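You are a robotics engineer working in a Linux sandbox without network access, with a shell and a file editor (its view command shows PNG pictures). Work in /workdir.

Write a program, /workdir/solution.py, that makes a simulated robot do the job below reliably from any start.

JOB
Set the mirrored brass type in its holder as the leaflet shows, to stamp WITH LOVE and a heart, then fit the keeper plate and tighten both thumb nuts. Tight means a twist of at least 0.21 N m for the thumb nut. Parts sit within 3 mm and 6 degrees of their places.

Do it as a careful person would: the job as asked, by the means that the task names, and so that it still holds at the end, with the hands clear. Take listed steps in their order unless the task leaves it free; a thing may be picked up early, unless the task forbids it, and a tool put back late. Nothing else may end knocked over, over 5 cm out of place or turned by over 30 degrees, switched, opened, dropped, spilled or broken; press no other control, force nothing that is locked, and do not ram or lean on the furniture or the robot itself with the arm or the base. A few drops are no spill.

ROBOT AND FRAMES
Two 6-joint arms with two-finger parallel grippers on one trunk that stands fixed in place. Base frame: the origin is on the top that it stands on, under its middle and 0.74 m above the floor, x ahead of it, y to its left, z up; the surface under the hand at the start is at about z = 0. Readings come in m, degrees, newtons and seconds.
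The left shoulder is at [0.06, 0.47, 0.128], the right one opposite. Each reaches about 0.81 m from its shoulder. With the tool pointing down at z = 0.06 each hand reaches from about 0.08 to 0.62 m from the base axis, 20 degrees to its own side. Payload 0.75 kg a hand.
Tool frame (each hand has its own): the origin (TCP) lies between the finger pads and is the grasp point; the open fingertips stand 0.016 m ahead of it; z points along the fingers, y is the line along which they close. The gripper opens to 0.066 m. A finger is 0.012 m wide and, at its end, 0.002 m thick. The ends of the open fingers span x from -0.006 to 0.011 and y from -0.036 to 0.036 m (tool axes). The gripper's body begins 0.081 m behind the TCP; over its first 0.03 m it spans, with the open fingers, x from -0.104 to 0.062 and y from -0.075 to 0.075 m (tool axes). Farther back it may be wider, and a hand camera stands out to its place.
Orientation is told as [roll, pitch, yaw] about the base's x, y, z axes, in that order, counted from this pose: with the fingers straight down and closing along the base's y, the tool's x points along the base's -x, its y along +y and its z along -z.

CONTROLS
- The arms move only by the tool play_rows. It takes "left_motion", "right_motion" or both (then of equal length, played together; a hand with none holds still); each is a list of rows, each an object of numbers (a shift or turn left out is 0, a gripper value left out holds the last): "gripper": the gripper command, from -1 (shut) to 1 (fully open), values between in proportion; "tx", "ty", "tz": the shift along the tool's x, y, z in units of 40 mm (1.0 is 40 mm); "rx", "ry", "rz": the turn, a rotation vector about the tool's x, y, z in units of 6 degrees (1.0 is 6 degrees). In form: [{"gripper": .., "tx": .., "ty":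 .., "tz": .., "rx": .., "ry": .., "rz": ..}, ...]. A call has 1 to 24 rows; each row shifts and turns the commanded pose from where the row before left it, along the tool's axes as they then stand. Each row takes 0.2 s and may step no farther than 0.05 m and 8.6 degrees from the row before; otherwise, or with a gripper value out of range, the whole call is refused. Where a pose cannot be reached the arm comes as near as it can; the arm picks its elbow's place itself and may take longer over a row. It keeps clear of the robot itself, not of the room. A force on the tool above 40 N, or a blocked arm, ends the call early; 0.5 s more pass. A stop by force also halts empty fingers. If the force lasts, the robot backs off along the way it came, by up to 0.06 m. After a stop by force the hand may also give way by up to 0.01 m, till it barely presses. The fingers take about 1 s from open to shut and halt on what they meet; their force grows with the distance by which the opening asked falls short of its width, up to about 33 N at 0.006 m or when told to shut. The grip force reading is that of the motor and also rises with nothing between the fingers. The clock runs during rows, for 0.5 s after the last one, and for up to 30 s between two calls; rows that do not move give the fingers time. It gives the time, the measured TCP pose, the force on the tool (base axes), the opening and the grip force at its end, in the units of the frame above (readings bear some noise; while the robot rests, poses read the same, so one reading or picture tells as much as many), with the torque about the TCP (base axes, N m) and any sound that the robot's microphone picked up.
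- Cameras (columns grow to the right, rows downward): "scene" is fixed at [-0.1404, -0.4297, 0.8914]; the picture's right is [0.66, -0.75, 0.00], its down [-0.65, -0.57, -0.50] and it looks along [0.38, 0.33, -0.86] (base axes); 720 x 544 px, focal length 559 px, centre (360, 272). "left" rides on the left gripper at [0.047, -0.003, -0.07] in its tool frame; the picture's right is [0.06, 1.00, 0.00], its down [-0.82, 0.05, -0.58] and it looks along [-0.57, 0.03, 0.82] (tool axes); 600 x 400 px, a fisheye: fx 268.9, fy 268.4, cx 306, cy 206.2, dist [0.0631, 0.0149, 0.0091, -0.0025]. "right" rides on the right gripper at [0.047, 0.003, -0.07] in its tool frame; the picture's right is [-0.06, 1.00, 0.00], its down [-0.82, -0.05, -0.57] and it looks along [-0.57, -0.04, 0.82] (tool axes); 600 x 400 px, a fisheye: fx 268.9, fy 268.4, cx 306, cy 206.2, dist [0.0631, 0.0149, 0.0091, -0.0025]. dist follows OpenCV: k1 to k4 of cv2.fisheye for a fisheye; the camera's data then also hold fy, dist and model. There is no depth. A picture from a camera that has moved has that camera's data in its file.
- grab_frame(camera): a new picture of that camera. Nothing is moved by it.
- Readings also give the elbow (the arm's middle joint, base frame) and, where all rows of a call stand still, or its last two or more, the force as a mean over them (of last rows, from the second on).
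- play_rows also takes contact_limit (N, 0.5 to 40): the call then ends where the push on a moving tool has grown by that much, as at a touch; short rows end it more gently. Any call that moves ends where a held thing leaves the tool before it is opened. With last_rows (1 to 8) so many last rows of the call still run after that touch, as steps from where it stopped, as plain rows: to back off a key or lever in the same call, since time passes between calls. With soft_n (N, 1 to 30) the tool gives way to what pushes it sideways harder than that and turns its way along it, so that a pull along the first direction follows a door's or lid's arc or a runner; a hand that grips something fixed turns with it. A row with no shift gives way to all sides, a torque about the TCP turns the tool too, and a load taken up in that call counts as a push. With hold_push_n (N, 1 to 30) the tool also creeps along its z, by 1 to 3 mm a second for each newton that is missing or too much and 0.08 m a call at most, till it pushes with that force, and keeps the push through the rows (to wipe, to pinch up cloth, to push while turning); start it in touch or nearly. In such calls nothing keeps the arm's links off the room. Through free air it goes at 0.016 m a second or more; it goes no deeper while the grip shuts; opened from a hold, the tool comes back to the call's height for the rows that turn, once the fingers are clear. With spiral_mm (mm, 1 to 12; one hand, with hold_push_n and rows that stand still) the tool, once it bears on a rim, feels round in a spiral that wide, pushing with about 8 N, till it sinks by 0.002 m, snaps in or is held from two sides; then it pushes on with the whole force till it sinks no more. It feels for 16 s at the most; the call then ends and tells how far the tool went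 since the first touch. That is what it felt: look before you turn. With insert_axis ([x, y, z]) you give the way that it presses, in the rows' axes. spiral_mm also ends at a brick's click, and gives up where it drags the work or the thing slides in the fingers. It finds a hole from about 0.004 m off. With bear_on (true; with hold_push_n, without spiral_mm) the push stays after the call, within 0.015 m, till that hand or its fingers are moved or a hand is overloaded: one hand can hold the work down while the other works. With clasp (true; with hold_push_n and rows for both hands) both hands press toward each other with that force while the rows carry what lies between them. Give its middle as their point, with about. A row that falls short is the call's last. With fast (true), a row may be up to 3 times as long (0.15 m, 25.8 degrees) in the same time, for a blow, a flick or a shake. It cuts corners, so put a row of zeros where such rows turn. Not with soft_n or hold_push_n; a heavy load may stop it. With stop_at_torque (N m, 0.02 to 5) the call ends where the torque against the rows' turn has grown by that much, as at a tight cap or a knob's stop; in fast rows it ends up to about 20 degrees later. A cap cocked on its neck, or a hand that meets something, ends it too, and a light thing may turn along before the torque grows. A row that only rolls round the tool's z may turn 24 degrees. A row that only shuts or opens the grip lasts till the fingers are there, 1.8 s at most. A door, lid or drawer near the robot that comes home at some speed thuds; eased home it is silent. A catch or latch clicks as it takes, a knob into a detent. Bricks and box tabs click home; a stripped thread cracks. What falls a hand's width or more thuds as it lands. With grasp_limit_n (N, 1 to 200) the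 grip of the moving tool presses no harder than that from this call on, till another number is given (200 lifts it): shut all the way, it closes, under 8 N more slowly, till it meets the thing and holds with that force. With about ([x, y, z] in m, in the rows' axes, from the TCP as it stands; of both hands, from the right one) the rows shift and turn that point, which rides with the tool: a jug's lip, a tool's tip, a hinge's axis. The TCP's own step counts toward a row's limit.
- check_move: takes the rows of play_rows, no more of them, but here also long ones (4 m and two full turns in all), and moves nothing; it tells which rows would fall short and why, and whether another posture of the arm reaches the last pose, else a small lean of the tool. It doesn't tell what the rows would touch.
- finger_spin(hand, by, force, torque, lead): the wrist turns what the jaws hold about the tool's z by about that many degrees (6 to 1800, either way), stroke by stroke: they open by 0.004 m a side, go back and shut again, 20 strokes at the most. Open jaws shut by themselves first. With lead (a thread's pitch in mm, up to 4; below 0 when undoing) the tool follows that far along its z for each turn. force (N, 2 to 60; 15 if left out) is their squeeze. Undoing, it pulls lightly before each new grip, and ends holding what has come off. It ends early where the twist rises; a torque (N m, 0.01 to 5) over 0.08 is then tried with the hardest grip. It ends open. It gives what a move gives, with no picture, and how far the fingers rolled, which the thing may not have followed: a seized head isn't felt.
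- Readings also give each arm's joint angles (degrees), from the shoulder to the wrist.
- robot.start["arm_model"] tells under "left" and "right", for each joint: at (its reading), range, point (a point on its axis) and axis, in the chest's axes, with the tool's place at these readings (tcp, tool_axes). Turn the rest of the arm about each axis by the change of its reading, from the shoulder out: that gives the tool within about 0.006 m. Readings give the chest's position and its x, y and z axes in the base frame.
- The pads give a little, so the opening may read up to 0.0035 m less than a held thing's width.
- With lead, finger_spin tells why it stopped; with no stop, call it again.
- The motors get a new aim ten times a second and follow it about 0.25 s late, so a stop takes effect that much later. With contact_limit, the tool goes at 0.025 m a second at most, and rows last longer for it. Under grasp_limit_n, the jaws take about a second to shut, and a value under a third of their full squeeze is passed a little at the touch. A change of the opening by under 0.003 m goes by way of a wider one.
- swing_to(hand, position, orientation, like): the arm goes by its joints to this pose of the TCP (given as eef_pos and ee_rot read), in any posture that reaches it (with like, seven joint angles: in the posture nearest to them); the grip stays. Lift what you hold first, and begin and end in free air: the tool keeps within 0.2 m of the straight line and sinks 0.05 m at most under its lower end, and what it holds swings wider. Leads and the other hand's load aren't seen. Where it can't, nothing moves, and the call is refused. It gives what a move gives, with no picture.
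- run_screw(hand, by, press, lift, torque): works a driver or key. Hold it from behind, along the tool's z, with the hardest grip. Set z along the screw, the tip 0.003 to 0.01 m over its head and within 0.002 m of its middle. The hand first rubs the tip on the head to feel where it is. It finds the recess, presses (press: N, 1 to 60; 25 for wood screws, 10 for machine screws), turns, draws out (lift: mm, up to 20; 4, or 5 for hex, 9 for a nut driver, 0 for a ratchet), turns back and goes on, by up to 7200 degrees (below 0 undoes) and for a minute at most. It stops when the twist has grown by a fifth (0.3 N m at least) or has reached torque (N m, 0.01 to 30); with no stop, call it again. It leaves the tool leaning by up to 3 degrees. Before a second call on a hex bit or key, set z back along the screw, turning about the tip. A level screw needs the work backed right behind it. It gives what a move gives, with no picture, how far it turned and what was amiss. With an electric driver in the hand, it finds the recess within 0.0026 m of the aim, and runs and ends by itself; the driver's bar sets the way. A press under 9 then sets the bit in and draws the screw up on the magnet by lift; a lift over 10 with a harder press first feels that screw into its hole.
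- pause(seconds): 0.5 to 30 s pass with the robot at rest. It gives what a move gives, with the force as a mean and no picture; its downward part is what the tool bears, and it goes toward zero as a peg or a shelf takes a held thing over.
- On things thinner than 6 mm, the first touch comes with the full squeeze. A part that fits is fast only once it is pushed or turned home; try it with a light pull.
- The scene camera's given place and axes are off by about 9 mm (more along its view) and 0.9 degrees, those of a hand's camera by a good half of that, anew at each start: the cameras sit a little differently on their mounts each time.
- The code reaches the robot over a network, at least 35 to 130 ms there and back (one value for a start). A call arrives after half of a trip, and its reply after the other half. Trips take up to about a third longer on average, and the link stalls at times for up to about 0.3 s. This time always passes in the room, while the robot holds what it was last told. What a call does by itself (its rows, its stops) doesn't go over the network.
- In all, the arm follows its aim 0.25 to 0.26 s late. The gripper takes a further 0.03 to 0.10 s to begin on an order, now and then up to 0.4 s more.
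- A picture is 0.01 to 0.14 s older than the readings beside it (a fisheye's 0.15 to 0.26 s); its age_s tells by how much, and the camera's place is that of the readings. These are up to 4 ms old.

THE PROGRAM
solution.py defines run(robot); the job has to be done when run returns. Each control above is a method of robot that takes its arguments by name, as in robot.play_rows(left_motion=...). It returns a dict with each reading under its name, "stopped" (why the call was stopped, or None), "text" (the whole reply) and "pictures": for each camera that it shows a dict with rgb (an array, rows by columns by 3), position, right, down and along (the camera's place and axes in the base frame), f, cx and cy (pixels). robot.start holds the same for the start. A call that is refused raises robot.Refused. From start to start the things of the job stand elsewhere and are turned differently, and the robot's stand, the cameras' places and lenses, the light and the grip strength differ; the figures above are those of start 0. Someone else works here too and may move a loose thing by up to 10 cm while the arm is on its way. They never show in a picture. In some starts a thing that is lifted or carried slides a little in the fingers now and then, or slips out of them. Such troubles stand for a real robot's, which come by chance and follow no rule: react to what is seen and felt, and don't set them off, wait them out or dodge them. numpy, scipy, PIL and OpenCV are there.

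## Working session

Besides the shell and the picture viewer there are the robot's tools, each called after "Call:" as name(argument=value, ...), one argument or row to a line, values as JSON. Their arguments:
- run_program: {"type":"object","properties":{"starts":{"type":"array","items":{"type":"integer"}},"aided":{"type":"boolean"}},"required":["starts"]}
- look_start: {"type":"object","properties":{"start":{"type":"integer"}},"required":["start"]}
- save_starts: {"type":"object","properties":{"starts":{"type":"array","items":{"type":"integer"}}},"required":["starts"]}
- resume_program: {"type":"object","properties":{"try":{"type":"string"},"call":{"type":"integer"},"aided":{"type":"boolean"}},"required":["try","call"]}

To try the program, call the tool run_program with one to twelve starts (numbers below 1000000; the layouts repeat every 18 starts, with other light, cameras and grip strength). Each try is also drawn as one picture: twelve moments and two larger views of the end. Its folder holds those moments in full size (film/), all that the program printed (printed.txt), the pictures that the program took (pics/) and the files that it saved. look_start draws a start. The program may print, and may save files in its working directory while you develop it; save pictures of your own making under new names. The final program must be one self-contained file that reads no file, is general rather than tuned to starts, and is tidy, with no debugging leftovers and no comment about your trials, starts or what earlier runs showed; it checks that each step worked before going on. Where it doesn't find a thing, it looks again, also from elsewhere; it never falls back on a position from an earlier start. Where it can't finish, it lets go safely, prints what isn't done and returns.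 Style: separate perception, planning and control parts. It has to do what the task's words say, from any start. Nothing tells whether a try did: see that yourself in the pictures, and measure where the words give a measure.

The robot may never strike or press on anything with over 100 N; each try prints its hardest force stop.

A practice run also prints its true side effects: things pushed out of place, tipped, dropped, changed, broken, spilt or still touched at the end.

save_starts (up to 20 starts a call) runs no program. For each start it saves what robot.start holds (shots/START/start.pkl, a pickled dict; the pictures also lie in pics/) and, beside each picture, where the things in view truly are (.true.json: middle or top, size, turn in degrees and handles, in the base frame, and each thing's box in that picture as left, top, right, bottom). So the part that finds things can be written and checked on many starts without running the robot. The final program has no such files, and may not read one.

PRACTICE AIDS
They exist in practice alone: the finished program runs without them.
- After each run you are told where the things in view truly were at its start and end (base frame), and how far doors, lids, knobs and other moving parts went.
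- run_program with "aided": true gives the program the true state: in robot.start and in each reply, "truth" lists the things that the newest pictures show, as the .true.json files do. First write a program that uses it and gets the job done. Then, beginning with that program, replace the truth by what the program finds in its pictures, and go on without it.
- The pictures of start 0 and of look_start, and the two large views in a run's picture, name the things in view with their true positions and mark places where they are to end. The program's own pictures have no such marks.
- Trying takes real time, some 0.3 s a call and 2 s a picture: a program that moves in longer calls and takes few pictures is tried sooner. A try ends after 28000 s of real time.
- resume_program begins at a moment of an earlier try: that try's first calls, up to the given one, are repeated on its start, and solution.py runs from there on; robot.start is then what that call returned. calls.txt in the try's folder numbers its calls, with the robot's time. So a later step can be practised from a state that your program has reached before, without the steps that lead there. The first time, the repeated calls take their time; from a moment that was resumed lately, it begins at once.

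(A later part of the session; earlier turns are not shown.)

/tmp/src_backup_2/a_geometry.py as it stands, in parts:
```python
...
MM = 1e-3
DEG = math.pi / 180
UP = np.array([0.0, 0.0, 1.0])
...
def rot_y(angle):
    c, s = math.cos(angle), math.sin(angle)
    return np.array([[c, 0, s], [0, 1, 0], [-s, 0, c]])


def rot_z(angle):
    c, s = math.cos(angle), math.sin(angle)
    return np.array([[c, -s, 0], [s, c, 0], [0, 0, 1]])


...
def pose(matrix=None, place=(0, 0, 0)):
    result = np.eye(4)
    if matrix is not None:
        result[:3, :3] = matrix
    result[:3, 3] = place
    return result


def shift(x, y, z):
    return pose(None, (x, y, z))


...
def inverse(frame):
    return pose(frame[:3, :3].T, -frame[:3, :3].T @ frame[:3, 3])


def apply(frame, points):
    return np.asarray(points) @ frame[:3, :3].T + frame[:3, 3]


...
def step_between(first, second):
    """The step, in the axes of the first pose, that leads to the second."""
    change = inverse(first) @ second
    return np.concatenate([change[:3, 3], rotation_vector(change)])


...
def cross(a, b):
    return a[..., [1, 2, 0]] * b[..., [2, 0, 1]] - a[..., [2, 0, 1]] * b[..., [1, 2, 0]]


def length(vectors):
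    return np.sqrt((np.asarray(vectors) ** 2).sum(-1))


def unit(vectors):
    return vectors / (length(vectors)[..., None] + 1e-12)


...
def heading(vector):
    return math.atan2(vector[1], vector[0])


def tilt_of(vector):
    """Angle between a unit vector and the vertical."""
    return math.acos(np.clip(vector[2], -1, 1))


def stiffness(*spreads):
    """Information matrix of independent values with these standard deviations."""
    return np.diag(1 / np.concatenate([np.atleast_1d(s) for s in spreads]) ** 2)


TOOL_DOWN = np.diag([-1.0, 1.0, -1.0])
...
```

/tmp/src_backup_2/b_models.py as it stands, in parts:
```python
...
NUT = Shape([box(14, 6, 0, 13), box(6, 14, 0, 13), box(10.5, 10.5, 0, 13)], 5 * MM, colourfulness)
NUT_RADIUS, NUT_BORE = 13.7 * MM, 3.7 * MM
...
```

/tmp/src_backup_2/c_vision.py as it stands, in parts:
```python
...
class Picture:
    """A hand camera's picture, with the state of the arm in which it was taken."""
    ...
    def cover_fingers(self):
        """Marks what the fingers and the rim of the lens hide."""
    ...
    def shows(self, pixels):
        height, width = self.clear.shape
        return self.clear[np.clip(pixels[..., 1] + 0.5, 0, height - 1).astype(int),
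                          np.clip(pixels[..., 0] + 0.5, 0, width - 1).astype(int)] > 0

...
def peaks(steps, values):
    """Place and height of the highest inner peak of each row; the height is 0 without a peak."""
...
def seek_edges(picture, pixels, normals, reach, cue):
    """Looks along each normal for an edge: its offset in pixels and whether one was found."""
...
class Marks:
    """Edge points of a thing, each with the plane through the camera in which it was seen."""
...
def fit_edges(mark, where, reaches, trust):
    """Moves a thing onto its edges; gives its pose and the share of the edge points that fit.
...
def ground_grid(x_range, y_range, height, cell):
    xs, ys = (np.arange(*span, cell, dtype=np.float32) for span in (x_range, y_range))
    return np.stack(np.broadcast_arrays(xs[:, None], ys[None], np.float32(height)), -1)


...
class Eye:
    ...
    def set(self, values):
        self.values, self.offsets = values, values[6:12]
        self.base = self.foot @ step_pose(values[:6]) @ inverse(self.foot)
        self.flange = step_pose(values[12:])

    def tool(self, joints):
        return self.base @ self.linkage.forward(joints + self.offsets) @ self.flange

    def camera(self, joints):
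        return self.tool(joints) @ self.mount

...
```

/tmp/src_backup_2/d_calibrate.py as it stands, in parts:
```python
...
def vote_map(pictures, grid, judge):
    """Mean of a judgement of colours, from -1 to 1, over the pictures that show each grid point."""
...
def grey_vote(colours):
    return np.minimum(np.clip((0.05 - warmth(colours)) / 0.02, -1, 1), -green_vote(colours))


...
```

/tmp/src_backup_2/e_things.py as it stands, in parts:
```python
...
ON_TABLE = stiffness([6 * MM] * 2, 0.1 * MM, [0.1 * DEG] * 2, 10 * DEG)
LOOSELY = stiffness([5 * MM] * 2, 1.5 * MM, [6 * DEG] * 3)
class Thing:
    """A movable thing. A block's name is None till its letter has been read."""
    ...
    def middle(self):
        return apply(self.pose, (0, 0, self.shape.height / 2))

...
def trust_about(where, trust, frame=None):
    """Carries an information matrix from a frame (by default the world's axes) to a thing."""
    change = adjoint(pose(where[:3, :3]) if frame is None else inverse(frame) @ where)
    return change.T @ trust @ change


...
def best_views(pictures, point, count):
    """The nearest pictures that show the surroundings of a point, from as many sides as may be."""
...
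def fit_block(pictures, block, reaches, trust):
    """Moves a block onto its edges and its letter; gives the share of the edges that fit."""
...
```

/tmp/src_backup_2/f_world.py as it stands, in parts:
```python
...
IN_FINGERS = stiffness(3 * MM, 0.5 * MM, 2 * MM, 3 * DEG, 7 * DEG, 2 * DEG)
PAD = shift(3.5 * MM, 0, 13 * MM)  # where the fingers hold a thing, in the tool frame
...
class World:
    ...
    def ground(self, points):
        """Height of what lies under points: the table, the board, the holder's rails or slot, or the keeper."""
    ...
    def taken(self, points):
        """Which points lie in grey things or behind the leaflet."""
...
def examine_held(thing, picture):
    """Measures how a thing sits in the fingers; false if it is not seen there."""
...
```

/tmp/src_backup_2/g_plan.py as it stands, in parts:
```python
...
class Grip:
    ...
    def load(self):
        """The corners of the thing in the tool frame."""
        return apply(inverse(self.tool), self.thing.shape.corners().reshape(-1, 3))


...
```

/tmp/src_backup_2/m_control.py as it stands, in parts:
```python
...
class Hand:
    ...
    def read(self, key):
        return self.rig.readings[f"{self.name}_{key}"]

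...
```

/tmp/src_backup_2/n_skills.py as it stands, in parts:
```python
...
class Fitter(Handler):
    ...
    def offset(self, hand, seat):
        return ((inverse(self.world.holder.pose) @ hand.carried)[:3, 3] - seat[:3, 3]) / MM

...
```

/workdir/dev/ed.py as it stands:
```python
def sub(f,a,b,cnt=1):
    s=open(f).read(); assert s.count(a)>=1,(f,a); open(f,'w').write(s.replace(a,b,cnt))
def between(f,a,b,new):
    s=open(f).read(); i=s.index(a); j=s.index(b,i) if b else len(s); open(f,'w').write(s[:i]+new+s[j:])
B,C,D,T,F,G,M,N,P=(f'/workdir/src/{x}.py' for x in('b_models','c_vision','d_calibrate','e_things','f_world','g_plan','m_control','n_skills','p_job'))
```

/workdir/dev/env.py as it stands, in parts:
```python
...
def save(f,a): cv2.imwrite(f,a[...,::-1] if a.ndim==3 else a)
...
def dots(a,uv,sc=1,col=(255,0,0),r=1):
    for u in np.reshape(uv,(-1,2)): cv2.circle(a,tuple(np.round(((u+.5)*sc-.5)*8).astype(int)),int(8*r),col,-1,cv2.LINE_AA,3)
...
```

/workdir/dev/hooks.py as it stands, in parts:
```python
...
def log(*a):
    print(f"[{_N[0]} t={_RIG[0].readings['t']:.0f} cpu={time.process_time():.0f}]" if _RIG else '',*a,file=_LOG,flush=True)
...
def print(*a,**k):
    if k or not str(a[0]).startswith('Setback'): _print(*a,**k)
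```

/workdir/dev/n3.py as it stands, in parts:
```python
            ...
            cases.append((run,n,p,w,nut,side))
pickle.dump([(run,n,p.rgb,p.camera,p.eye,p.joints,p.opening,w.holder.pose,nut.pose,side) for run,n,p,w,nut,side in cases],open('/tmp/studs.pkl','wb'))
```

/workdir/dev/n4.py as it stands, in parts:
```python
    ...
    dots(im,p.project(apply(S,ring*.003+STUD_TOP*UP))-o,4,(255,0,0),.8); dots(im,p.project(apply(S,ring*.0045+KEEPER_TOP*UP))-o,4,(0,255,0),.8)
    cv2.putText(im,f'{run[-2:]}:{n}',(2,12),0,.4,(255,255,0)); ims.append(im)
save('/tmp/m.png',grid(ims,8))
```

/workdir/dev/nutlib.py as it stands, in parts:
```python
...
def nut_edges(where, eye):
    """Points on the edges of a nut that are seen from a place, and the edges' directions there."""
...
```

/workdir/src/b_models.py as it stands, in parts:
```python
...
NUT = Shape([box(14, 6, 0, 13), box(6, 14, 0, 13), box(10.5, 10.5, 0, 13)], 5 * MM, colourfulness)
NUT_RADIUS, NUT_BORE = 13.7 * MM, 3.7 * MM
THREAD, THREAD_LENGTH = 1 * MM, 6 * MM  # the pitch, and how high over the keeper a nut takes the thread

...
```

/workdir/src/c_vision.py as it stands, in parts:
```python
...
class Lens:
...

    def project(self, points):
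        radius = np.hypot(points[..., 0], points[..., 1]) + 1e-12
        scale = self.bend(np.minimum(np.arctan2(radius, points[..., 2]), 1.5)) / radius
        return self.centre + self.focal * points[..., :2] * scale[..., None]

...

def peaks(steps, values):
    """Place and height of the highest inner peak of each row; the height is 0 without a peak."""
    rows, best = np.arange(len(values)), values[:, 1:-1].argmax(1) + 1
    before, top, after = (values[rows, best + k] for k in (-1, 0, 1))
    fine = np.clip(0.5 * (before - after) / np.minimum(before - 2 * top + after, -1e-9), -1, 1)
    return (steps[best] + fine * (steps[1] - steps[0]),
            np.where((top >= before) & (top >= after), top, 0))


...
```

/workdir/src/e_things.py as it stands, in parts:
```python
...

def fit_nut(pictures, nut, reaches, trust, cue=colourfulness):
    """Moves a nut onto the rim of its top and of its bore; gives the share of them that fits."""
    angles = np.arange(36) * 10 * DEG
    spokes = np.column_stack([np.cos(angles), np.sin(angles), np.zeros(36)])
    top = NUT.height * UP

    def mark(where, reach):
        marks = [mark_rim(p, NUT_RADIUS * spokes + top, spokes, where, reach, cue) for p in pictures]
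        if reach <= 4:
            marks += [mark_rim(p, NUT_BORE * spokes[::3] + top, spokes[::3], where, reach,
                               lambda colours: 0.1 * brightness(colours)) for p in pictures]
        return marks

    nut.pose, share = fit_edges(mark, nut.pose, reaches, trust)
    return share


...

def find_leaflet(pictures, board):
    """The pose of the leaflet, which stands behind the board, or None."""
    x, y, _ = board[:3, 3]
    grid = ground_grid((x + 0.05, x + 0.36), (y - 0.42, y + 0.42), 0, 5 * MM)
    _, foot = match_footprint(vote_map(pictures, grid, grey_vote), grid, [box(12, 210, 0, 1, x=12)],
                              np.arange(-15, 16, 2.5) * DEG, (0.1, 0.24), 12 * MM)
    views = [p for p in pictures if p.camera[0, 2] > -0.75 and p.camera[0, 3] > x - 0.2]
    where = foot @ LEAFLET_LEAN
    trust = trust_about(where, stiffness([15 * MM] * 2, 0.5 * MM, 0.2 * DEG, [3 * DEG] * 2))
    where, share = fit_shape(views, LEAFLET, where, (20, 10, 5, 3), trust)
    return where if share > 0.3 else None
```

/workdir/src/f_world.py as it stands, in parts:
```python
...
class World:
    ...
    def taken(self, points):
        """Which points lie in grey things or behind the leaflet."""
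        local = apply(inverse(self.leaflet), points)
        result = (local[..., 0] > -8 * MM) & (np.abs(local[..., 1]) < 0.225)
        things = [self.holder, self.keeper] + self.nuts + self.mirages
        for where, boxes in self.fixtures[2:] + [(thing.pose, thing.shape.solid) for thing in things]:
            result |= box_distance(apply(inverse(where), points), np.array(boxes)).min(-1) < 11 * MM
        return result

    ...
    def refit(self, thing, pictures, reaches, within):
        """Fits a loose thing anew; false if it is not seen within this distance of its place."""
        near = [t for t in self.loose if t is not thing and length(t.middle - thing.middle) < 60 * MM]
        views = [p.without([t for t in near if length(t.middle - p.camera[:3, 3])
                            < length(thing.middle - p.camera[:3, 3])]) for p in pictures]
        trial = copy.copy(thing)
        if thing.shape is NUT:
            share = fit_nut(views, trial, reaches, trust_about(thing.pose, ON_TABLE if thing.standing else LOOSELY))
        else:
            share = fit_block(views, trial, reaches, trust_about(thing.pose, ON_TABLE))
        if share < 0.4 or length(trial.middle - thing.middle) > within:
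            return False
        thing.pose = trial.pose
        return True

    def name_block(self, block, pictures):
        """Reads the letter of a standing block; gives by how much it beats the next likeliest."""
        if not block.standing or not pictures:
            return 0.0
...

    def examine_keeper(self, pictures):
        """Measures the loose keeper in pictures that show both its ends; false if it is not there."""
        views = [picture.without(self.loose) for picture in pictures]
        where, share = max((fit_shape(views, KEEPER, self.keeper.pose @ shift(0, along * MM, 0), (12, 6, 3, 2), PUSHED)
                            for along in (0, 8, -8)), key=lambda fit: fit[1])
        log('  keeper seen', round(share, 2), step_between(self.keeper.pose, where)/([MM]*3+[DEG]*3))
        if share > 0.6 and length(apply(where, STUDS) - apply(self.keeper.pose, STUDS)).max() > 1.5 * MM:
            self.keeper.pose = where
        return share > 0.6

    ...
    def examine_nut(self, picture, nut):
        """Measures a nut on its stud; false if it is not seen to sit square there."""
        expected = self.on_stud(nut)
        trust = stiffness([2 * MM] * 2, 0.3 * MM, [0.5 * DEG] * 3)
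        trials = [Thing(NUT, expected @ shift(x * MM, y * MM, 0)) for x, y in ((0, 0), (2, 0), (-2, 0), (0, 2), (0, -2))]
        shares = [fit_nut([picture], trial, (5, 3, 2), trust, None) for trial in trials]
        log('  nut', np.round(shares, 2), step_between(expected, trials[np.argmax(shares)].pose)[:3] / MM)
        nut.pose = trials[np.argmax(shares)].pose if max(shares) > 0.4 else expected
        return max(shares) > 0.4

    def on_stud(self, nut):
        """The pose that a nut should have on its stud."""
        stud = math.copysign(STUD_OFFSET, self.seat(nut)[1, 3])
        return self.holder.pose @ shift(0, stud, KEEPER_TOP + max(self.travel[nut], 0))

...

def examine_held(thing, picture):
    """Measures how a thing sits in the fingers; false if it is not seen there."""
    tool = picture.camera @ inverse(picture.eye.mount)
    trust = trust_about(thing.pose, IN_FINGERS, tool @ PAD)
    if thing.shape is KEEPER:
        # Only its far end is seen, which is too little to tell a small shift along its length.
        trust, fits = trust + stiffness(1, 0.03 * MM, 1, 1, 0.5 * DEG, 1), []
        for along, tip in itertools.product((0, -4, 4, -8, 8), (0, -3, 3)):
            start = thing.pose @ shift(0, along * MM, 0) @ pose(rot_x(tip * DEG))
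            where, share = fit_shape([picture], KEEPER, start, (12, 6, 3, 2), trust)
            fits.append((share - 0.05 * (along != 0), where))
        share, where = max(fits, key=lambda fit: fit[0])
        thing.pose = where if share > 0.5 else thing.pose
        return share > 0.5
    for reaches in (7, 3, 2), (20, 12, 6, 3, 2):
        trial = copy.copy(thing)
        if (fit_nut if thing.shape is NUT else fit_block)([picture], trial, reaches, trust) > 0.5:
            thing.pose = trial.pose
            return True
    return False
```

View /tmp/m.png

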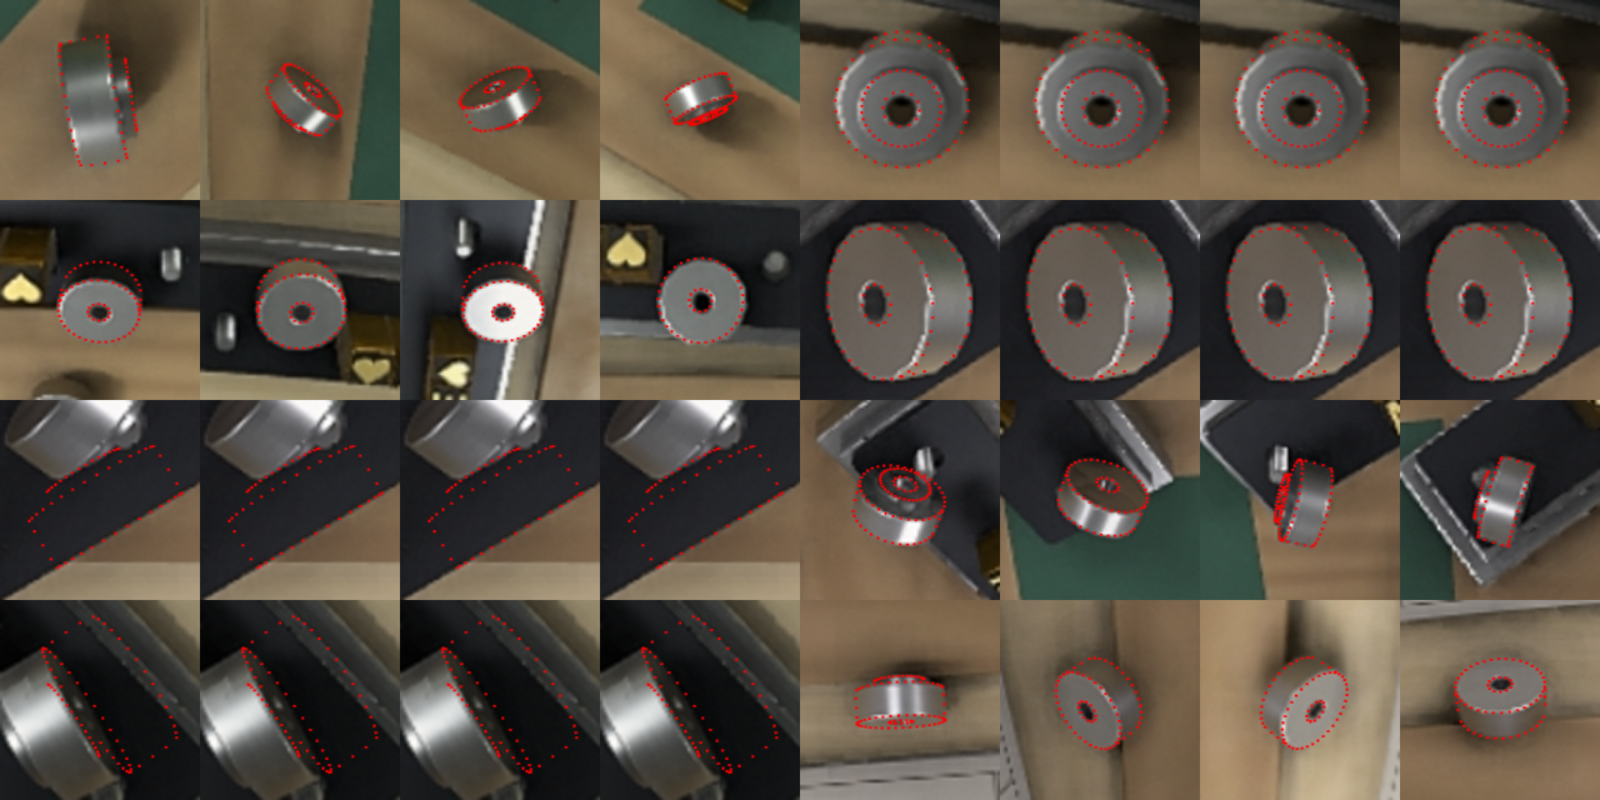

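```bash
cd /workdir; cat dev/ed.py; cat dev/v5.py; cat dev/n1.py | head -30; cat dev/p1.py
```

```text
def sub(f,a,b,cnt=1):
    s=open(f).read(); assert s.count(a)>=1,(f,a); open(f,'w').write(s.replace(a,b,cnt))
def between(f,a,b,new):
    s=open(f).read(); i=s.index(a); j=s.index(b,i) if b else len(s); open(f,'w').write(s[:i]+new+s[j:])
B,C,D,T,F,G,M,N,P=(f'/workdir/src/{x}.py' for x in('b_models','c_vision','d_calibrate','e_things','f_world','g_plan','m_control','n_skills','p_job'))
exec(open('/workdir/dev/env.py').read())
for run in (sys.argv[1:] or SURV):
    eyes,P,ps,W,T=loadsurvey(run); t0=time.process_time()
    w=World(ps,find_leaflet(P,ps['board']),[apply(e.base,e.linkage.shoulder) for e in eyes.values()]); w.take_stock(P)
    out=[]; left={k:t for k,t in T.items() if k not in('holder','keeper') and k[:3]!='typ'}
    for b in w.loose:
        k=min(T,key=lambda k:length(apply(W,T[k]['centre'])-b.middle)); t=T[k]; e=length((apply(W,t['centre'])-b.middle)[:2])*1e3; left.pop(k,None); tl=round(tilt_of(b.pose[:3,2])/DEG)
        if e>3.5 or abs(tl-t['tilt'])>3 or (b.standing and (b.name or '').lower()[:3]!=k[:3]): out.append(f"{k}:{b.name} {tl}/{t['tilt']} {e:.1f}")
    print(run,len(w.loose),f'{time.process_time()-t0:.0f}s','MISSED' if left else '',list(left),'; '.join(out),flush=True)
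exec(open('/workdir/dev/env.py').read())
run=sys.argv[1]; pt=np.array([float(sys.argv[2]),float(sys.argv[3]),12])*1e-3
rig,w=loadck(run,0); D=pickle.load(open(f'/workdir/runs/{run}/dump.pkl','rb'))
P=[getpic(run,p[0],rig) for p in D['pics'][:22]]
grid_=ground_grid(*around(pt,.045),0,3*MM); grid_[...,2]=np.maximum(w.ground(grid_)+NUT.height,15*MM)
radii = length(ground_grid((-21 * MM, 22 * MM), (-21 * MM, 22 * MM), 0, 3 * MM))
disc, ring = radii < 11.5 * MM, (16 * MM < radii) & (radii < 22 * MM)
v=vote_map(P,grid_,grey_vote); sc=cv2.filter2D(v, -1, (disc / disc.sum() - ring / ring.sum()) / 2); b=np.unravel_index(sc.argmax(),sc.shape)
print(sc.max(),grid_[b],w.taken(grid_[b][None]),search_nut(P,grid_[b].astype(float),w.board,w.ground)[1])
ims=[]
for p in P:
    u=p.project(pt)
    if p.shows(u):
        im=cv2.getRectSubPix(p.rgb,(80,80),tuple(map(float,u))); ims.append(cv2.resize(im,None,fx=2,fy=2)); c=p.sample(u[None,None]+np.array([[[0,4],[4,0],[-4,0]]])); print(p.n,c[0].mean(0),warmth(c).mean().round(3),grey_vote(c).mean().round(2))
save('/tmp/m.png',grid(ims,6))
exec(open('/workdir/dev/env.py').read())
eyes,P,ps,W,T=loadsurvey('007_start2')
class H:
    def __init__(s,n,side): s.name,s.side,s.eye,s.failed=n,side,eyes[n],[]; s.eye.set(np.zeros(18))
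hands=[H('left',1),H('right',-1)]
def mkworld(s,leaf=.17):
    T=truth(s); k=T['keeper']['centre']; board=shift(k[0]-.02,k[1],0); h=T['holder']
    hp=pose(rot_z(wrap(2*(h['yaw']+90)*DEG)/2)@rot_y(-h['tilt']*DEG*(s!=14)),h['centre'])@shift(0,0,-.019)
    w=World(dict(board=board,holder=hp,keeper=board@shift(.02,0,.02)),shift(k[0]-.02+leaf,k[1],0)@LEAFLET_LEAN,[(.06,.47),(.06,-.47)])
    for n,t in T.items():
        if n in('holder','keeper') or n[:4]=='type': continue
        c=np.array(t['centre'],float)
        if n[:3]=='nut':
            d=c-board[:3,3]; o=np.array([np.sign(d[0]),0,0]) if abs(d[0])-.12>abs(d[1])-.31 else np.array([0,np.sign(d[1]),0])
            w.loose.append(Thing(NUT,pose(rotation(cross(UP,o)*t['tilt']*DEG),c)@shift(0,0,-.0065),'nut')); continue
        sh=BLANK if n=='blank' else LETTER; c[2]=t['foot_top_z'][0]; R=rest_poses(sh)[{0:0,90:2,95:3}[t['tilt']]]
        b=Thing(sh,pose(rot_z((t['yaw']+90+FLIP*(t['tilt']>0))*DEG),c)@R,n.upper() if len(n)==1 else n); w.loose.append(b)
    return w
FLIP=int(os.environ.get('FLIP',0))
for s in map(int,sys.argv[1:] or range(18)):
    w=mkworld(s); out=[]; t0=time.process_time()
    for i,n in enumerate(ROW+['keeper','nut','nut']):
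        th=w.keeper if n=='keeper' else next(t for t in w.loose if t.name==n)
        if n=='keeper': goals=[w.holder.pose@pose(rot_z(a*DEG),(0,0,RAIL_TOP)) for a in(0,180)]
        elif n=='nut': goals=[w.holder.pose@pose(rot_z(a*DEG),(0,STUD_OFFSET*(1 if i==11 else -1),STUD_TOP)) for a in range(0,360,30)]
        else: goals=[w.holder.pose@slot_pose(i)@pose(rot_z(a*DEG)) for a in((0,180) if n in SYMMETRIC else(0,))]
        o=''
        for step in range(5):
            pl=Planner(w,hands,th,goals); m=pl.plan()
            if not m: o+='**NONE'; break
            where,fin=pl.place(m.hand,m.grip); lean=lambda p:round(tilt_of(-(p@m.grip.tool)[:3,2])/DEG)
            o+=m.hand.name[0]+(f'{m.ease:.1f}'[1:] if m.ease<.9 else '')+(f'/{lean(th.pose)}>{lean(where)}' if lean(th.pose)>9 or lean(where)>9 else '')+('' if fin else f'({where[0,3]*100:.0f},{where[1,3]*100:.0f})')
            th.pose=where
            if fin: break
        th.pose=goals[0]
        if th in w.loose: w.loose.remove(th)
        (w.row if i<10 else w.fitted).append(th); out.append(f'{n[:2]}:{o}')
    print(s,f'{time.process_time()-t0:.0f}s',' '.join(out),flush=True)
```

```bash
cd /workdir; cat > /tmp/e1.py <<'E'
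exec(open('/workdir/dev/ed.py').read())
sub(B,'''NUT_RADIUS, NUT_BORE = 13.7 * MM, 3.7 * MM
''','''NUT_RADIUS, NUT_BORE, COLLAR_RADIUS, COLLAR_TOP = 13.7 * MM, 3.5 * MM, 8 * MM, 3 * MM
# Points on the rims of the nut, which stands on a collar: angle, radius, height, and which way their face looks.
NUT_RIMS = np.array([(k * 360 / count * DEG, *rim) for count, *rim in (
    (36, NUT_RADIUS, NUT.height, 1), (36, NUT_RADIUS, COLLAR_TOP, -1), (24, COLLAR_RADIUS, 0, -1),
    (12, NUT_BORE, NUT.height, 1), (12, NUT_BORE, 0, -1)) for k in range(count)])
''')
sub(C,'''    def project(self, points):
        return self.lens.project((points''','''    @functools.cached_property
    def grain(self):
        """How clearly an edge passes near each pixel, as a vector that has twice the angle of its normal."""
        image = cv2.GaussianBlur(self.rgb.astype(np.float32), None, 0.7)
        across, down = cv2.Sobel(image, -1, 1, 0), cv2.Sobel(image, -1, 0, 1)
        grain = np.dstack([(across ** 2 - down ** 2).mean(-1), (2 * across * down).mean(-1)])
        return cv2.GaussianBlur(grain / (length(grain)[..., None] + SOFT ** 2), None, 1)

    def project(self, points):
        return self.lens.project((points''')
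sub(C,'def peaks(','SOFT=25\ndef peaks(')
between(T,'def fit_nut(','def find_leaflet','''def nut_edges(picture, where):
    """The edges of a nut that a picture shows: points on the nut, their pixels and their normals."""
    eye = apply(inverse(where), picture.camera[:3, 3])
    grazing = math.acos(min(NUT_RADIUS / length(eye[:2]), 1))
    flanks = [(heading(eye) + side * grazing, NUT_RADIUS, z * MM, 0) for side in (1, -1) for z in (5, 7, 9, 11)]
    angle, radius, height, facing = np.vstack([NUT_RIMS, flanks]).T
    spokes = np.column_stack([np.cos(angle), np.sin(angle), 0 * angle])
    points = radius[:, None] * spokes + height[:, None] * UP
    sights = unit(eye - points)
    passing = points + sights * (np.maximum(COLLAR_TOP - height, 0) / (np.abs(sights[:, 2]) + 1e-9))[:, None]
    on_side = ((sights * spokes).sum(1) > 0.1) & (radius > NUT_BORE) & (length(passing[:, :2]) > 0.99 * NUT_RADIUS)
    seen = np.where(facing == 0, np.abs(sights[:, 2]) < 0.85, on_side | (facing * sights[:, 2] > 0.1))
    points, tangents = points[seen], np.where(facing[:, None] == 0, UP, cross(UP, spokes))[seen]
    pixels = picture.project(apply(where, points))
    along = unit(picture.project(apply(where, points + 1e-4 * tangents)) - pixels)
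    return points, pixels, along[:, ::-1] * [-1, 1]


def nut_scores(picture, where, offsets):
    """How much a picture speaks for a nut at a pose, shifted by each offset."""
    _, pixels, normals = nut_edges(picture, where)
    pixels = pixels + (picture.project(where[:3, 3] + offsets) - picture.project(where[:3, 3]))[:, None]
    wanted = np.column_stack([normals[:, 0] ** 2 - normals[:, 1] ** 2, 2 * normals[:, 0] * normals[:, 1]])
    found = cv2.remap(picture.grain, pixels.astype(np.float32), None, cv2.INTER_LINEAR)
    return (((found * wanted).sum(-1) - LEVEL) * picture.shows(pixels)).sum(1) / 50

LEVEL=0.25
def fit_nut(pictures, guesses, offsets, trust, frame=None):
    """Fits the likeliest of some poses, shifted by any offset; gives the best fit and its share of edges."""
    def mark(where, reach):
        edges = [(picture, nut_edges(picture, where)) for picture in pictures]
        return [Marks(picture, *(part[picture.shows(parts[1])] for part in parts), reach, None)
                for picture, parts in edges]

    def scores(where, offsets):
        return np.mean([nut_scores(picture, where, offsets) for picture in pictures], 0)

    rough, fits = np.array([scores(where, offsets) for where in guesses]), []
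    for index in np.argsort(-rough.max(1))[:6]:
        where = shift(*offsets[rough[index].argmax()]) @ guesses[index]
        fits.append(fit_edges(mark, where, (3.5, 2), trust_about(where, trust, frame)))
    return max(fits, key=lambda fit: fit[1] + scores(fit[0], np.zeros((1, 3)))[0])


def square(half, cell):
    """Level offsets that fill a square."""
    return ground_grid(*[(-half, half + cell / 2)] * 2, 0, cell).reshape(-1, 3).astype(float)


def nut_rest(tilt, yaw):
    """The pose of a nut that leans so far toward a heading, on the ground with its middle over the origin."""
    turn = rot_z(yaw) @ rot_y(tilt)
    lowest = min(z * math.cos(tilt) - radius * math.sin(tilt) for radius, z in
                 ((COLLAR_RADIUS, 0), (13 * MM, COLLAR_TOP), (13 * MM, NUT.height)))
    return pose(turn, (*-turn[:2, 2] * NUT.height / 2, -lowest))


def search_nut(pictures, seed, ground):
    """The nut round a seed, however it lies, and the share of its edges that fit."""
    def fit(rests, centre, offsets, trust):
        places = centre + offsets
        places[:, 2] = ground(places)
        origin = places[len(places) // 2]
        where, share = fit_nut(views, [shift(*origin) @ rest for rest in rests], places - origin, trust)
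        return Thing(NUT, where, "nut"), share

    views = best_views(pictures, seed, 4)
    if not views:
        return None, 0.0
    nut, share = fit([nut_rest(tilt, yaw) for tilt in np.arange(0, 181, 18) * DEG
                      for yaw in np.linspace(0, 360 * DEG, 1 + round(17 * math.sin(tilt)), endpoint=False)],
                     seed, square(14 * MM, 2 * MM), LOOSELY)
    # On level ground it stands, lies on its rim or lies upside down.
    level = round(tilt_of(nut.pose[:3, 2]) / (90 * DEG)) * 90 * DEG
    settled = fit([nut_rest(level, heading(nut.pose[:3, 2]))], nut.middle, square(3 * MM, 1 * MM), ON_TABLE)
    if abs(tilt_of(nut.pose[:3, 2]) - level) < 14 * DEG and settled[1] > share - 0.12:
        nut, share = settled
    nut.views = views
    return nut, share


def steel_vote(colours):
    """Positive on what is grey, but lighter than the keeper."""
    return np.minimum(grey_vote(colours), np.clip((colours.mean(-1) - 65) / 15, -1, 1))


def find_nuts(pictures, area, ground, taken):
    """The nuts in an area, the clearest first; taken(points) rules places out."""
    grid = ground_grid(*area, 0, 3 * MM)
    grid[..., 2] = np.maximum(ground(grid) + NUT.height, 15 * MM)
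    radii = length(ground_grid((-21 * MM, 22 * MM), (-21 * MM, 22 * MM), 0, 3 * MM))
    disc, ring = radii < 11.5 * MM, (16 * MM < radii) & (radii < 22 * MM)
    scores = cv2.filter2D(vote_map(pictures, grid, steel_vote), -1, (disc / disc.sum() - ring / ring.sum()) / 2)
    scores[taken(grid - 6 * MM * UP)] = 0
    found = []
    for _ in range(7):
        best = np.unravel_index(scores.argmax(), scores.shape)
        if scores[best] < 0.12 or sum(share > 0.6 for _, share in found) == 2:
            break
        nut, share = search_nut(pictures, grid[best].astype(float), ground)
        log('   seed', grid[best] / MM, round(float(scores[best]), 2), round(share, 2), nut and nut.middle / MM, nut and round(tilt_of(nut.pose[:3, 2]) / DEG))
        if share > 0.45 and not taken(nut.middle[None])[0]:
            found.append((nut, share))
            scores[length((grid - nut.middle)[..., :2]) < 26 * MM] = 0
        scores[length((grid - grid[best])[..., :2]) < 20 * MM] = 0
    return [nut for nut, _ in sorted(found, key=lambda pair: -pair[1])]


''')
E
python3 /tmp/e1.py; grep -n "fit_nut\|search_nut\|find_nuts\|taken" src/*.py | grep -v "^src/e_"
```

```text
src/c_vision.py:34:    """A hand camera's picture, with the state of the arm in which it was taken."""
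src/f_world.py:66:    def taken(self, points):
src/f_world.py:99:            if not self.taken(block.middle[None])[0] or block.middle[0] < self.leaflet[0, 3] + 0.01:
src/f_world.py:104:            self.loose += find_nuts(pictures, area, self.board, self.ground, self.taken)[:wanted]
src/f_world.py:113:            share = fit_nut(views, trial, reaches, trust_about(thing.pose, ON_TABLE if thing.standing else LOOSELY))
src/f_world.py:141:            found, share = search_nut([picture], thing.middle + 6 * MM * UP, self.board, self.ground)
src/f_world.py:224:        shares = [fit_nut([picture], trial, (5, 3, 2), trust, None) for trial in trials]
src/f_world.py:262:        if (fit_nut if thing.shape is NUT else fit_block)([picture], trial, reaches, trust) > 0.5:
src/g_plan.py:140:    At a rest the thing may be stood up, gripped anew or taken over by the other hand.
src/n_skills.py:55:        self.origin = None  # the pose from which the last thing was taken
src/n_skills.py:252:        taken = world.seat(world.row[-1])[1, 3] + BLOCK_HALF if world.row else -SLOT_HALF
src/n_skills.py:253:        least, most = (np.array([taken + BLOCK_HALF, SLOT_HALF - BLOCK_HALF]) - seat[1, 3]) / MM
src/p_job.py:99:            raise Missing(thing, "cannot be taken")
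```

```bash
cd /workdir; cat > /tmp/e2.py <<'E'
exec(open('/workdir/dev/ed.py').read())
sub(F,'things = [self.holder, self.keeper] + self.nuts + self.mirages','things = self.nuts + self.mirages + (self.fitted[1:] if self.fitted else [self.holder, self.keeper])')
sub(F,'find_nuts(pictures, area, self.board, self.ground, self.taken)','find_nuts(pictures, area, self.ground, self.taken)')
sub(F,'''            share = fit_nut(views, trial, reaches, trust_about(thing.pose, ON_TABLE if thing.standing else LOOSELY))
''','''            trial, share = search_nut(views, thing.middle, self.ground)
''')
sub(F,'''            found, share = search_nut([picture], thing.middle + 6 * MM * UP, self.board, self.ground)
            if share < 0.5:
                return False
            thing.pose, thing.sure = found.pose, True
            return True
''','''            return self.examine_loose_nut(thing, picture)
''')
sub(F,'''    def examine_keeper(self''','''    def examine_loose_nut(self, nut, picture):
        """Earlier views help to tell how a nut lies, unless it has been moved since."""
        for earlier in ([nut.views] if nut.views else []) + [[]]:
            found, _ = search_nut([picture] + earlier, nut.middle, self.ground)
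            where, share = fit_nut([picture], [found.pose], square(2 * MM, 1 * MM), ON_TABLE) if found else (None, 0)
            log('   loose', len(earlier), round(share, 2), found and found.middle / MM, found and round(tilt_of(found.pose[:3, 2]) / DEG))
            if share > 0.45:
                nut.pose, nut.views, nut.sure = where, found.views, True
                return True
        return False

    def examine_keeper(self''')
between(F,'''        trust = stiffness([2 * MM] * 2, 0.3 * MM, [0.5''','''    def on_stud''','''        where, share = fit_nut([picture], [expected], square(4 * MM, 1 * MM), ON_TABLE)
        log('  nut', np.round([share], 2), step_between(expected, where)[:3] / MM)
        nut.pose = where if share > 0.4 else expected
        return share > 0.4

''')
sub(F,'''    for reaches in (7, 3, 2), (20, 12, 6, 3, 2):
        trial = copy.copy(thing)
        if (fit_nut if thing.shape is NUT else fit_block)([picture], trial, reaches, trust) > 0.5:
''','''    if thing.shape is NUT:
        pivots = [tool @ PAD @ pose(rot_y(angle * DEG)) @ inverse(tool @ PAD) for angle in (0, 12, -12, 24, -24)]
        offsets = square(6 * MM, 1 * MM) @ tool[:3, [0, 2, 1]].T * 1.0
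        offsets = offsets[np.abs(offsets @ tool[:3, 2]) < ZR * MM]
        where, share = fit_nut([picture], [pivot @ thing.pose for pivot in pivots], offsets, IN_FINGERS, tool @ PAD)
        log('   nut held', round(share, 2))
        thing.pose = where if share > 0.4 else thing.pose
        return share > 0.4
    for reaches in (7, 3, 2), (20, 12, 6, 3, 2):
        trial = copy.copy(thing)
        if fit_block([picture], trial, reaches, trust) > 0.5:
''')
sub(F,'def examine_held(','ZR=2.5\ndef examine_held(')
E
python3 /tmp/e2.py
cat > dev/n6.py <<'E'
# in-hand nuts
exec(open('/workdir/dev/env.py').read())
for a in sys.argv[1:]: exec(a)
ims=[]; sh=[0]
def log(*a): sh[0]=a[1]
for run,n,rgb,cam,eye,q,op,H,N,side in pickle.load(open('/tmp/studs.pkl','rb')):
    p=Picture(rgb,eye,q,op); p.cover_fingers(); tool=p.camera@inverse(p.eye.mount); P0=tool@PAD@shift(-2.5*MM,0,0)@pose(TOOL_DOWN)@shift(0,0,-5.5*MM); nut=Thing(NUT,P0,'nut')
    ok=examine_held(nut,p); f=lambda W:np.r_[apply(inverse(tool),W[:3,3])*1e3,(tool[:3,:3].T@W[:3,2])[:2]/DEG]
    print(run[-2:],n,ok,sh[0],f(nut.pose),f(nut.pose)-f(N))
    c=p.project(apply(P0,(0,0,.0065))); o=np.round(c).astype(int)-53
    im=cv2.resize(rgb[o[1]:o[1]+106,o[0]:o[0]+106],None,fx=1.5,fy=1.5,interpolation=cv2.INTER_CUBIC); dots(im,nut_edges(p,nut.pose)[1]-o,1.5,(255,0,0),.6)
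    cv2.putText(im,f'{run[-2:]}:{n}',(2,12),0,.4,(255,255,0)); ims.append(im)
save('/tmp/m.png',grid(ims,8))
E
python3 dev/n6.py
```

```text
36 277 True 0.74 [ 1.54  0.08 19.16 -0.52 -0.53] [ 0.49 -0.07 -0.57 -0.07  1.27]
36 351 True 0.76 [ 2.68 -0.05 18.06 -2.31  0.06] [ 0.57 -0.00 -0.40 -2.05  1.66]
38 354 True 0.79 [ 0.95 -0.14 17.94 -4.68  0.85] [ 0.94  0.14 -0.79 -5.01 -0.50]
38 434 True 0.74 [ 0.93  0.06 15.27 -3.70  0.03] [ 1.97  0.06 -1.73 -6.32 -0.06]
40 364 True 0.78 [ 1.68 -0.07 19.30 -4.96  0.12] [ 0.46  0.03  0.01 -4.74 -0.50]
40 472 True 0.91 [ 0.81 -0.03 18.93  1.39 -0.43] [-0.30 -0.00  0.44  1.03 -0.01]
41 380 True 0.8 [ 1.71 -0.26 18.03 -5.98  0.05] [ 1.07  0.08 -0.90 -6.24 -1.98]
41 479 True 0.79 [ 1.98  0.03 17.71 -2.90  0.25] [ 0.93 -0.10 -0.86 -3.86  1.97]
42 578 True 0.77 [ 2.79 -0.09 17.56 -5.05  1.22] [ 1.22 -0.05 -0.99 -5.93  0.81]
42 661 True 0.8 [ 2.79 -0.09 18.86 -4.27  0.72] [ 0.99 -0.18 -1.10 -2.48 -0.01]
43 321 True 0.76 [ 3.33 -0.03 15.70 -2.54  0.02] [ 1.70  0.04 -1.61 -4.84  1.53]
44 266 True 0.68 [ 2.67  0.26 18.24 -1.31 -2.09] [ 0.55  0.27 -0.61 -1.54 -1.53]
44 365 True 0.67 [ 2.00  0.02 19.83 -1.85 -0.30] [ 0.60  0.23 -0.70  0.25 -0.66]
45 321 True 0.8 [ 2.42  0.13 18.99  0.43 -0.89] [-0.13  0.31 -0.05  0.36 -1.22]
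45 397 True 0.83 [ 2.31  0.14 15.40 -4.02  0.17] [ 1.30 -0.02 -1.15 -5.50  0.42]
46 499 True 0.89 [ 1.26 -0.17 18.92 -3.31  0.07] [ 0.80  0.02 -0.94 -1.40 -0.47]
46 576 True 0.83 [ 2.03  0.01 17.90 -3.03 -0.23] [ 0.59 -0.10 -0.55 -3.54  0.18]
47 332 True 0.77 [ 2.45 -0.18 19.47 -0.05  0.46] [ 0.07  0.09 -0.15  1.90 -0.70]
47 413 True 0.82 [ 2.57  0.12 18.17 -0.23 -1.56] [ 0.58  0.07 -0.57 -1.01 -0.38]
48 338 True 0.79 [ 2.16  0.12 17.57 -4.72 -0.15] [ 0.49 -0.12 -0.26 -4.89  0.05]
48 417 True 0.76 [ 1.42 -0.21 18.48 -4.37  1.46] [ 0.86 -0.06 -1.01 -2.06  0.83]
49 314 True 0.71 [ 1.58 -0.18 19.91 -1.27  1.95] [-0.69  0.09  0.99  0.28  1.19]
49 403 True 0.74 [ 1.24  0.21 16.13 -2.98 -0.41] [ 1.33  0.03 -1.08 -5.39 -0.43]
50 327 True 0.91 [-2.44 -0.38 17.80 -0.47  0.75] [ 0.83  0.05 -0.81 -2.98  0.78]
50 375 True 0.77 [ 3.91 -0.16 17.51 -1.11 -0.19] [ 1.31  0.05 -1.52 -2.86 -1.93]
51 534 False 0.35 [ 1.00 -0.00 18.50  0.00 -0.00] [ 0.00  0.00  0.00  0.00  0.00]
51 567 True 0.81 [ 1.68 -0.09 18.31 -2.58  1.44] [ 0.11 -0.12 -0.18 -1.35  1.24]
51 609 True 0.8 [ 2.58 -0.12 17.94 -1.98  1.42] [ 0.72 -0.07 -0.82 -2.19  1.35]
52 387 True 0.83 [  0.19   0.00  18.30   0.05   0.57] [ 0.11  0.03 -0.26 -0.32  0.21]
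52 471 True 0.76 [ 1.35  0.02 16.93 -3.93  0.37] [ 0.82 -0.30 -0.55 -4.36  2.83]
53 331 True 0.73 [ 0.47 -0.07 18.46  0.12  0.61] [ 0.18  0.03  0.01 -1.11 -0.54]
53 412 True 0.7 [ 2.36  0.13 19.24 -0.87 -1.44] [ 0.50  0.02 -0.56 -0.76  0.52]
55 303 True 0.8 [-1.91 -0.20 19.22 -3.49  0.77] [ 0.54 -0.24 -0.28 -4.00  1.23]
55 393 True 0.88 [ 4.83 -0.11 17.72 -2.65  0.66] [ 1.68 -0.09 -0.45 -5.18  0.34]
57 366 True 0.72 [ 2.81 -0.09 20.22 -5.96  0.97] [ 0.84 -0.12  0.00 -4.10  2.24]
57 457 True 0.83 [ 2.29 -0.05 17.59 -3.09  0.47] [ 1.20 -0.15 -1.11 -3.80  2.21]
61 333 True 0.82 [ 2.49 -0.01 16.55 -3.50  0.04] [ 1.12 -0.09 -1.15 -4.29  0.05]
61 430 True 0.83 [ 1.06 -0.10 19.92 -5.64 -0.17] [-0.27  0.17  0.86 -4.33 -0.25]
```

View /tmp/m.png

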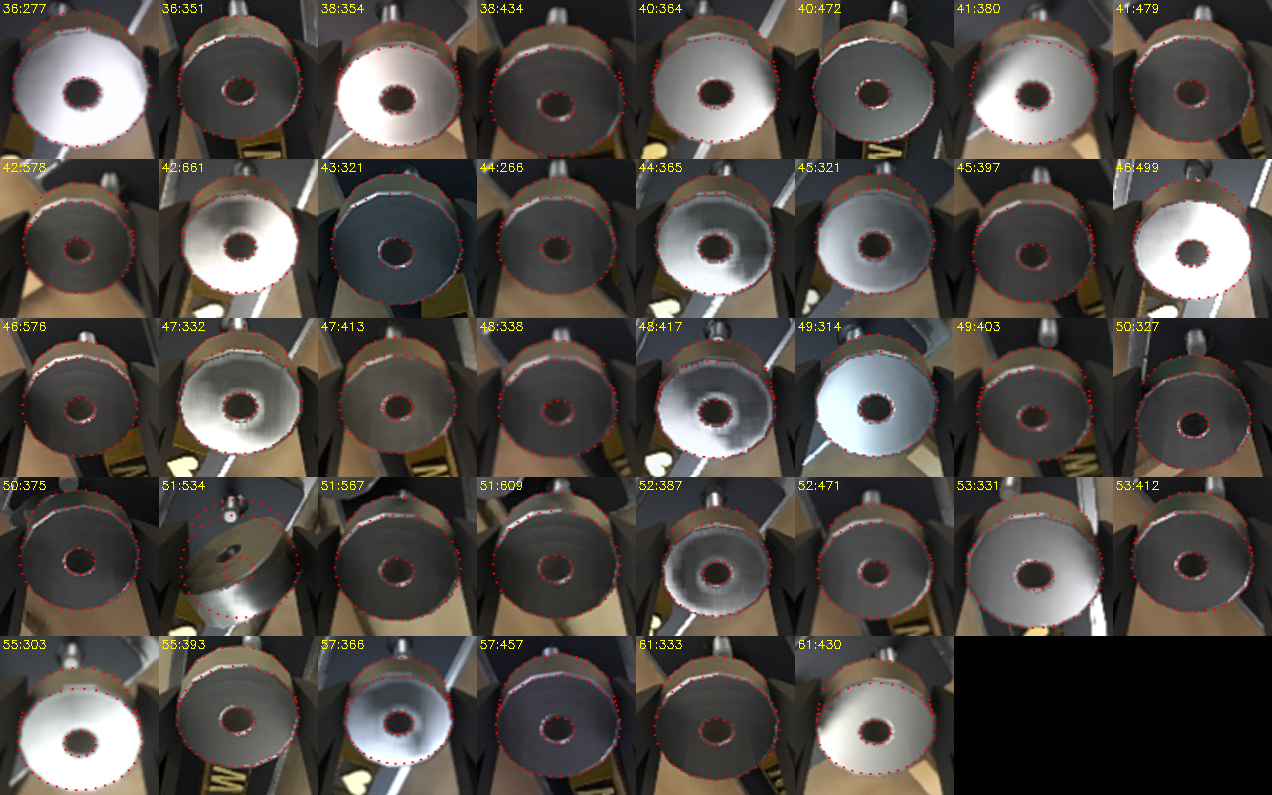

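```bash
cd /workdir; cat > dev/n7.py <<'E'
exec(open('/workdir/dev/env.py').read())
for a in sys.argv[1:]: exec(a)
R=[]; Z=[]
for run,n,rgb,cam,eye,q,op,H,N,side in pickle.load(open('/tmp/studs.pkl','rb')):
    if n==534: continue
    p=Picture(rgb,eye,q,op); p.cover_fingers(); tool=p.camera@inverse(p.eye.mount); P0=tool@PAD@shift(-2.5*MM,0,0)@pose(TOOL_DOWN)@shift(0,0,-5.5*MM); P0[:3,3]=N[:3,3]
    W,sh=fit_nut([p],[P0],np.zeros((1,3)),stiffness([4*MM]*3,[.1*DEG]*3))
    pts,px,nm=nut_edges(p,W); k=p.shows(px); pts,px,nm=pts[k],px[k],nm[k]; off,f=seek_edges(p,px,nm,2.5,None)
    out=unit(p.project(apply(W,pts+1e-4*pts*[1,1,0]))-px); off=off*np.sign((out*nm).sum(1))
    e=apply(inverse(W),p.camera[:3,3]); c=unit(pts*[1,1,0])@unit(e*[1,1,0])
    R+=[(length(q[:2])*1e3,q[2]*1e3,cc,o) for q,cc,o,ff in zip(pts,c,off,f) if ff]; Z.append(apply(inverse(tool),W[:3,3])*1e3)
R=np.array(R); print(np.mean(Z,0),np.std(Z,0))
for r,z in sorted(set(map(tuple,np.round(R[:,:2],1)))):
    for lo,hi in((-1.1,-.6),(-.6,0),(0,.6),(.6,1.1)):
        k=(abs(R[:,0]-r)<.1)&(abs(R[:,1]-z)<.1)&(R[:,2]>lo)&(R[:,2]<=hi)
        if k.sum()>20: print(r,z,lo,k.sum(),np.percentile(R[k,3],[10,25,50,75,90]))
E
python3 dev/n7.py; python3 - <<'E'
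import pickle,sys
exec(open('/workdir/dev/env.py').read())
C=pickle.load(open('/tmp/studs.pkl','rb')); ims=[]
for i in (5,15,17,28):
    run,n,rgb,cam,eye,q,op,H,N,side=C[i]; p=Picture(rgb,eye,q,op); c=p.project(apply(N,(0,0,.009))); o=np.round(c).astype(int)-50
    ims.append(cv2.resize(rgb[o[1]:o[1]+100,o[0]:o[0]+100],None,fx=6,fy=6,interpolation=cv2.INTER_CUBIC))
save('/tmp/m.png',grid(ims,2))
E
```

```text
[ 1.27 -0.02 18.54] [ 1.35  0.11  0.99]
3.5 13.0 -1.1 121 [-1.48 -1.18 -0.80  0.30  1.82]
3.5 13.0 -0.6 101 [-1.21 -0.99 -0.40  0.74  1.30]
3.5 13.0 0 101 [-1.12 -0.89 -0.38  0.05  0.79]
3.5 13.0 0.6 121 [-1.09 -0.94 -0.70 -0.39 -0.08]
13.7 3.0 0 29 [-0.27 -0.10  0.04  0.30  0.57]
13.7 3.0 0.6 373 [-0.37 -0.14  0.10  0.46  0.89]
13.7 13.0 -1.1 385 [-0.52 -0.24 -0.02  0.20  0.48]
13.7 13.0 -0.6 91 [-1.39 -0.65 -0.15  0.10  0.26]
13.7 13.0 0.6 311 [-2.51 -2.26 -1.69  0.02  0.47]
```

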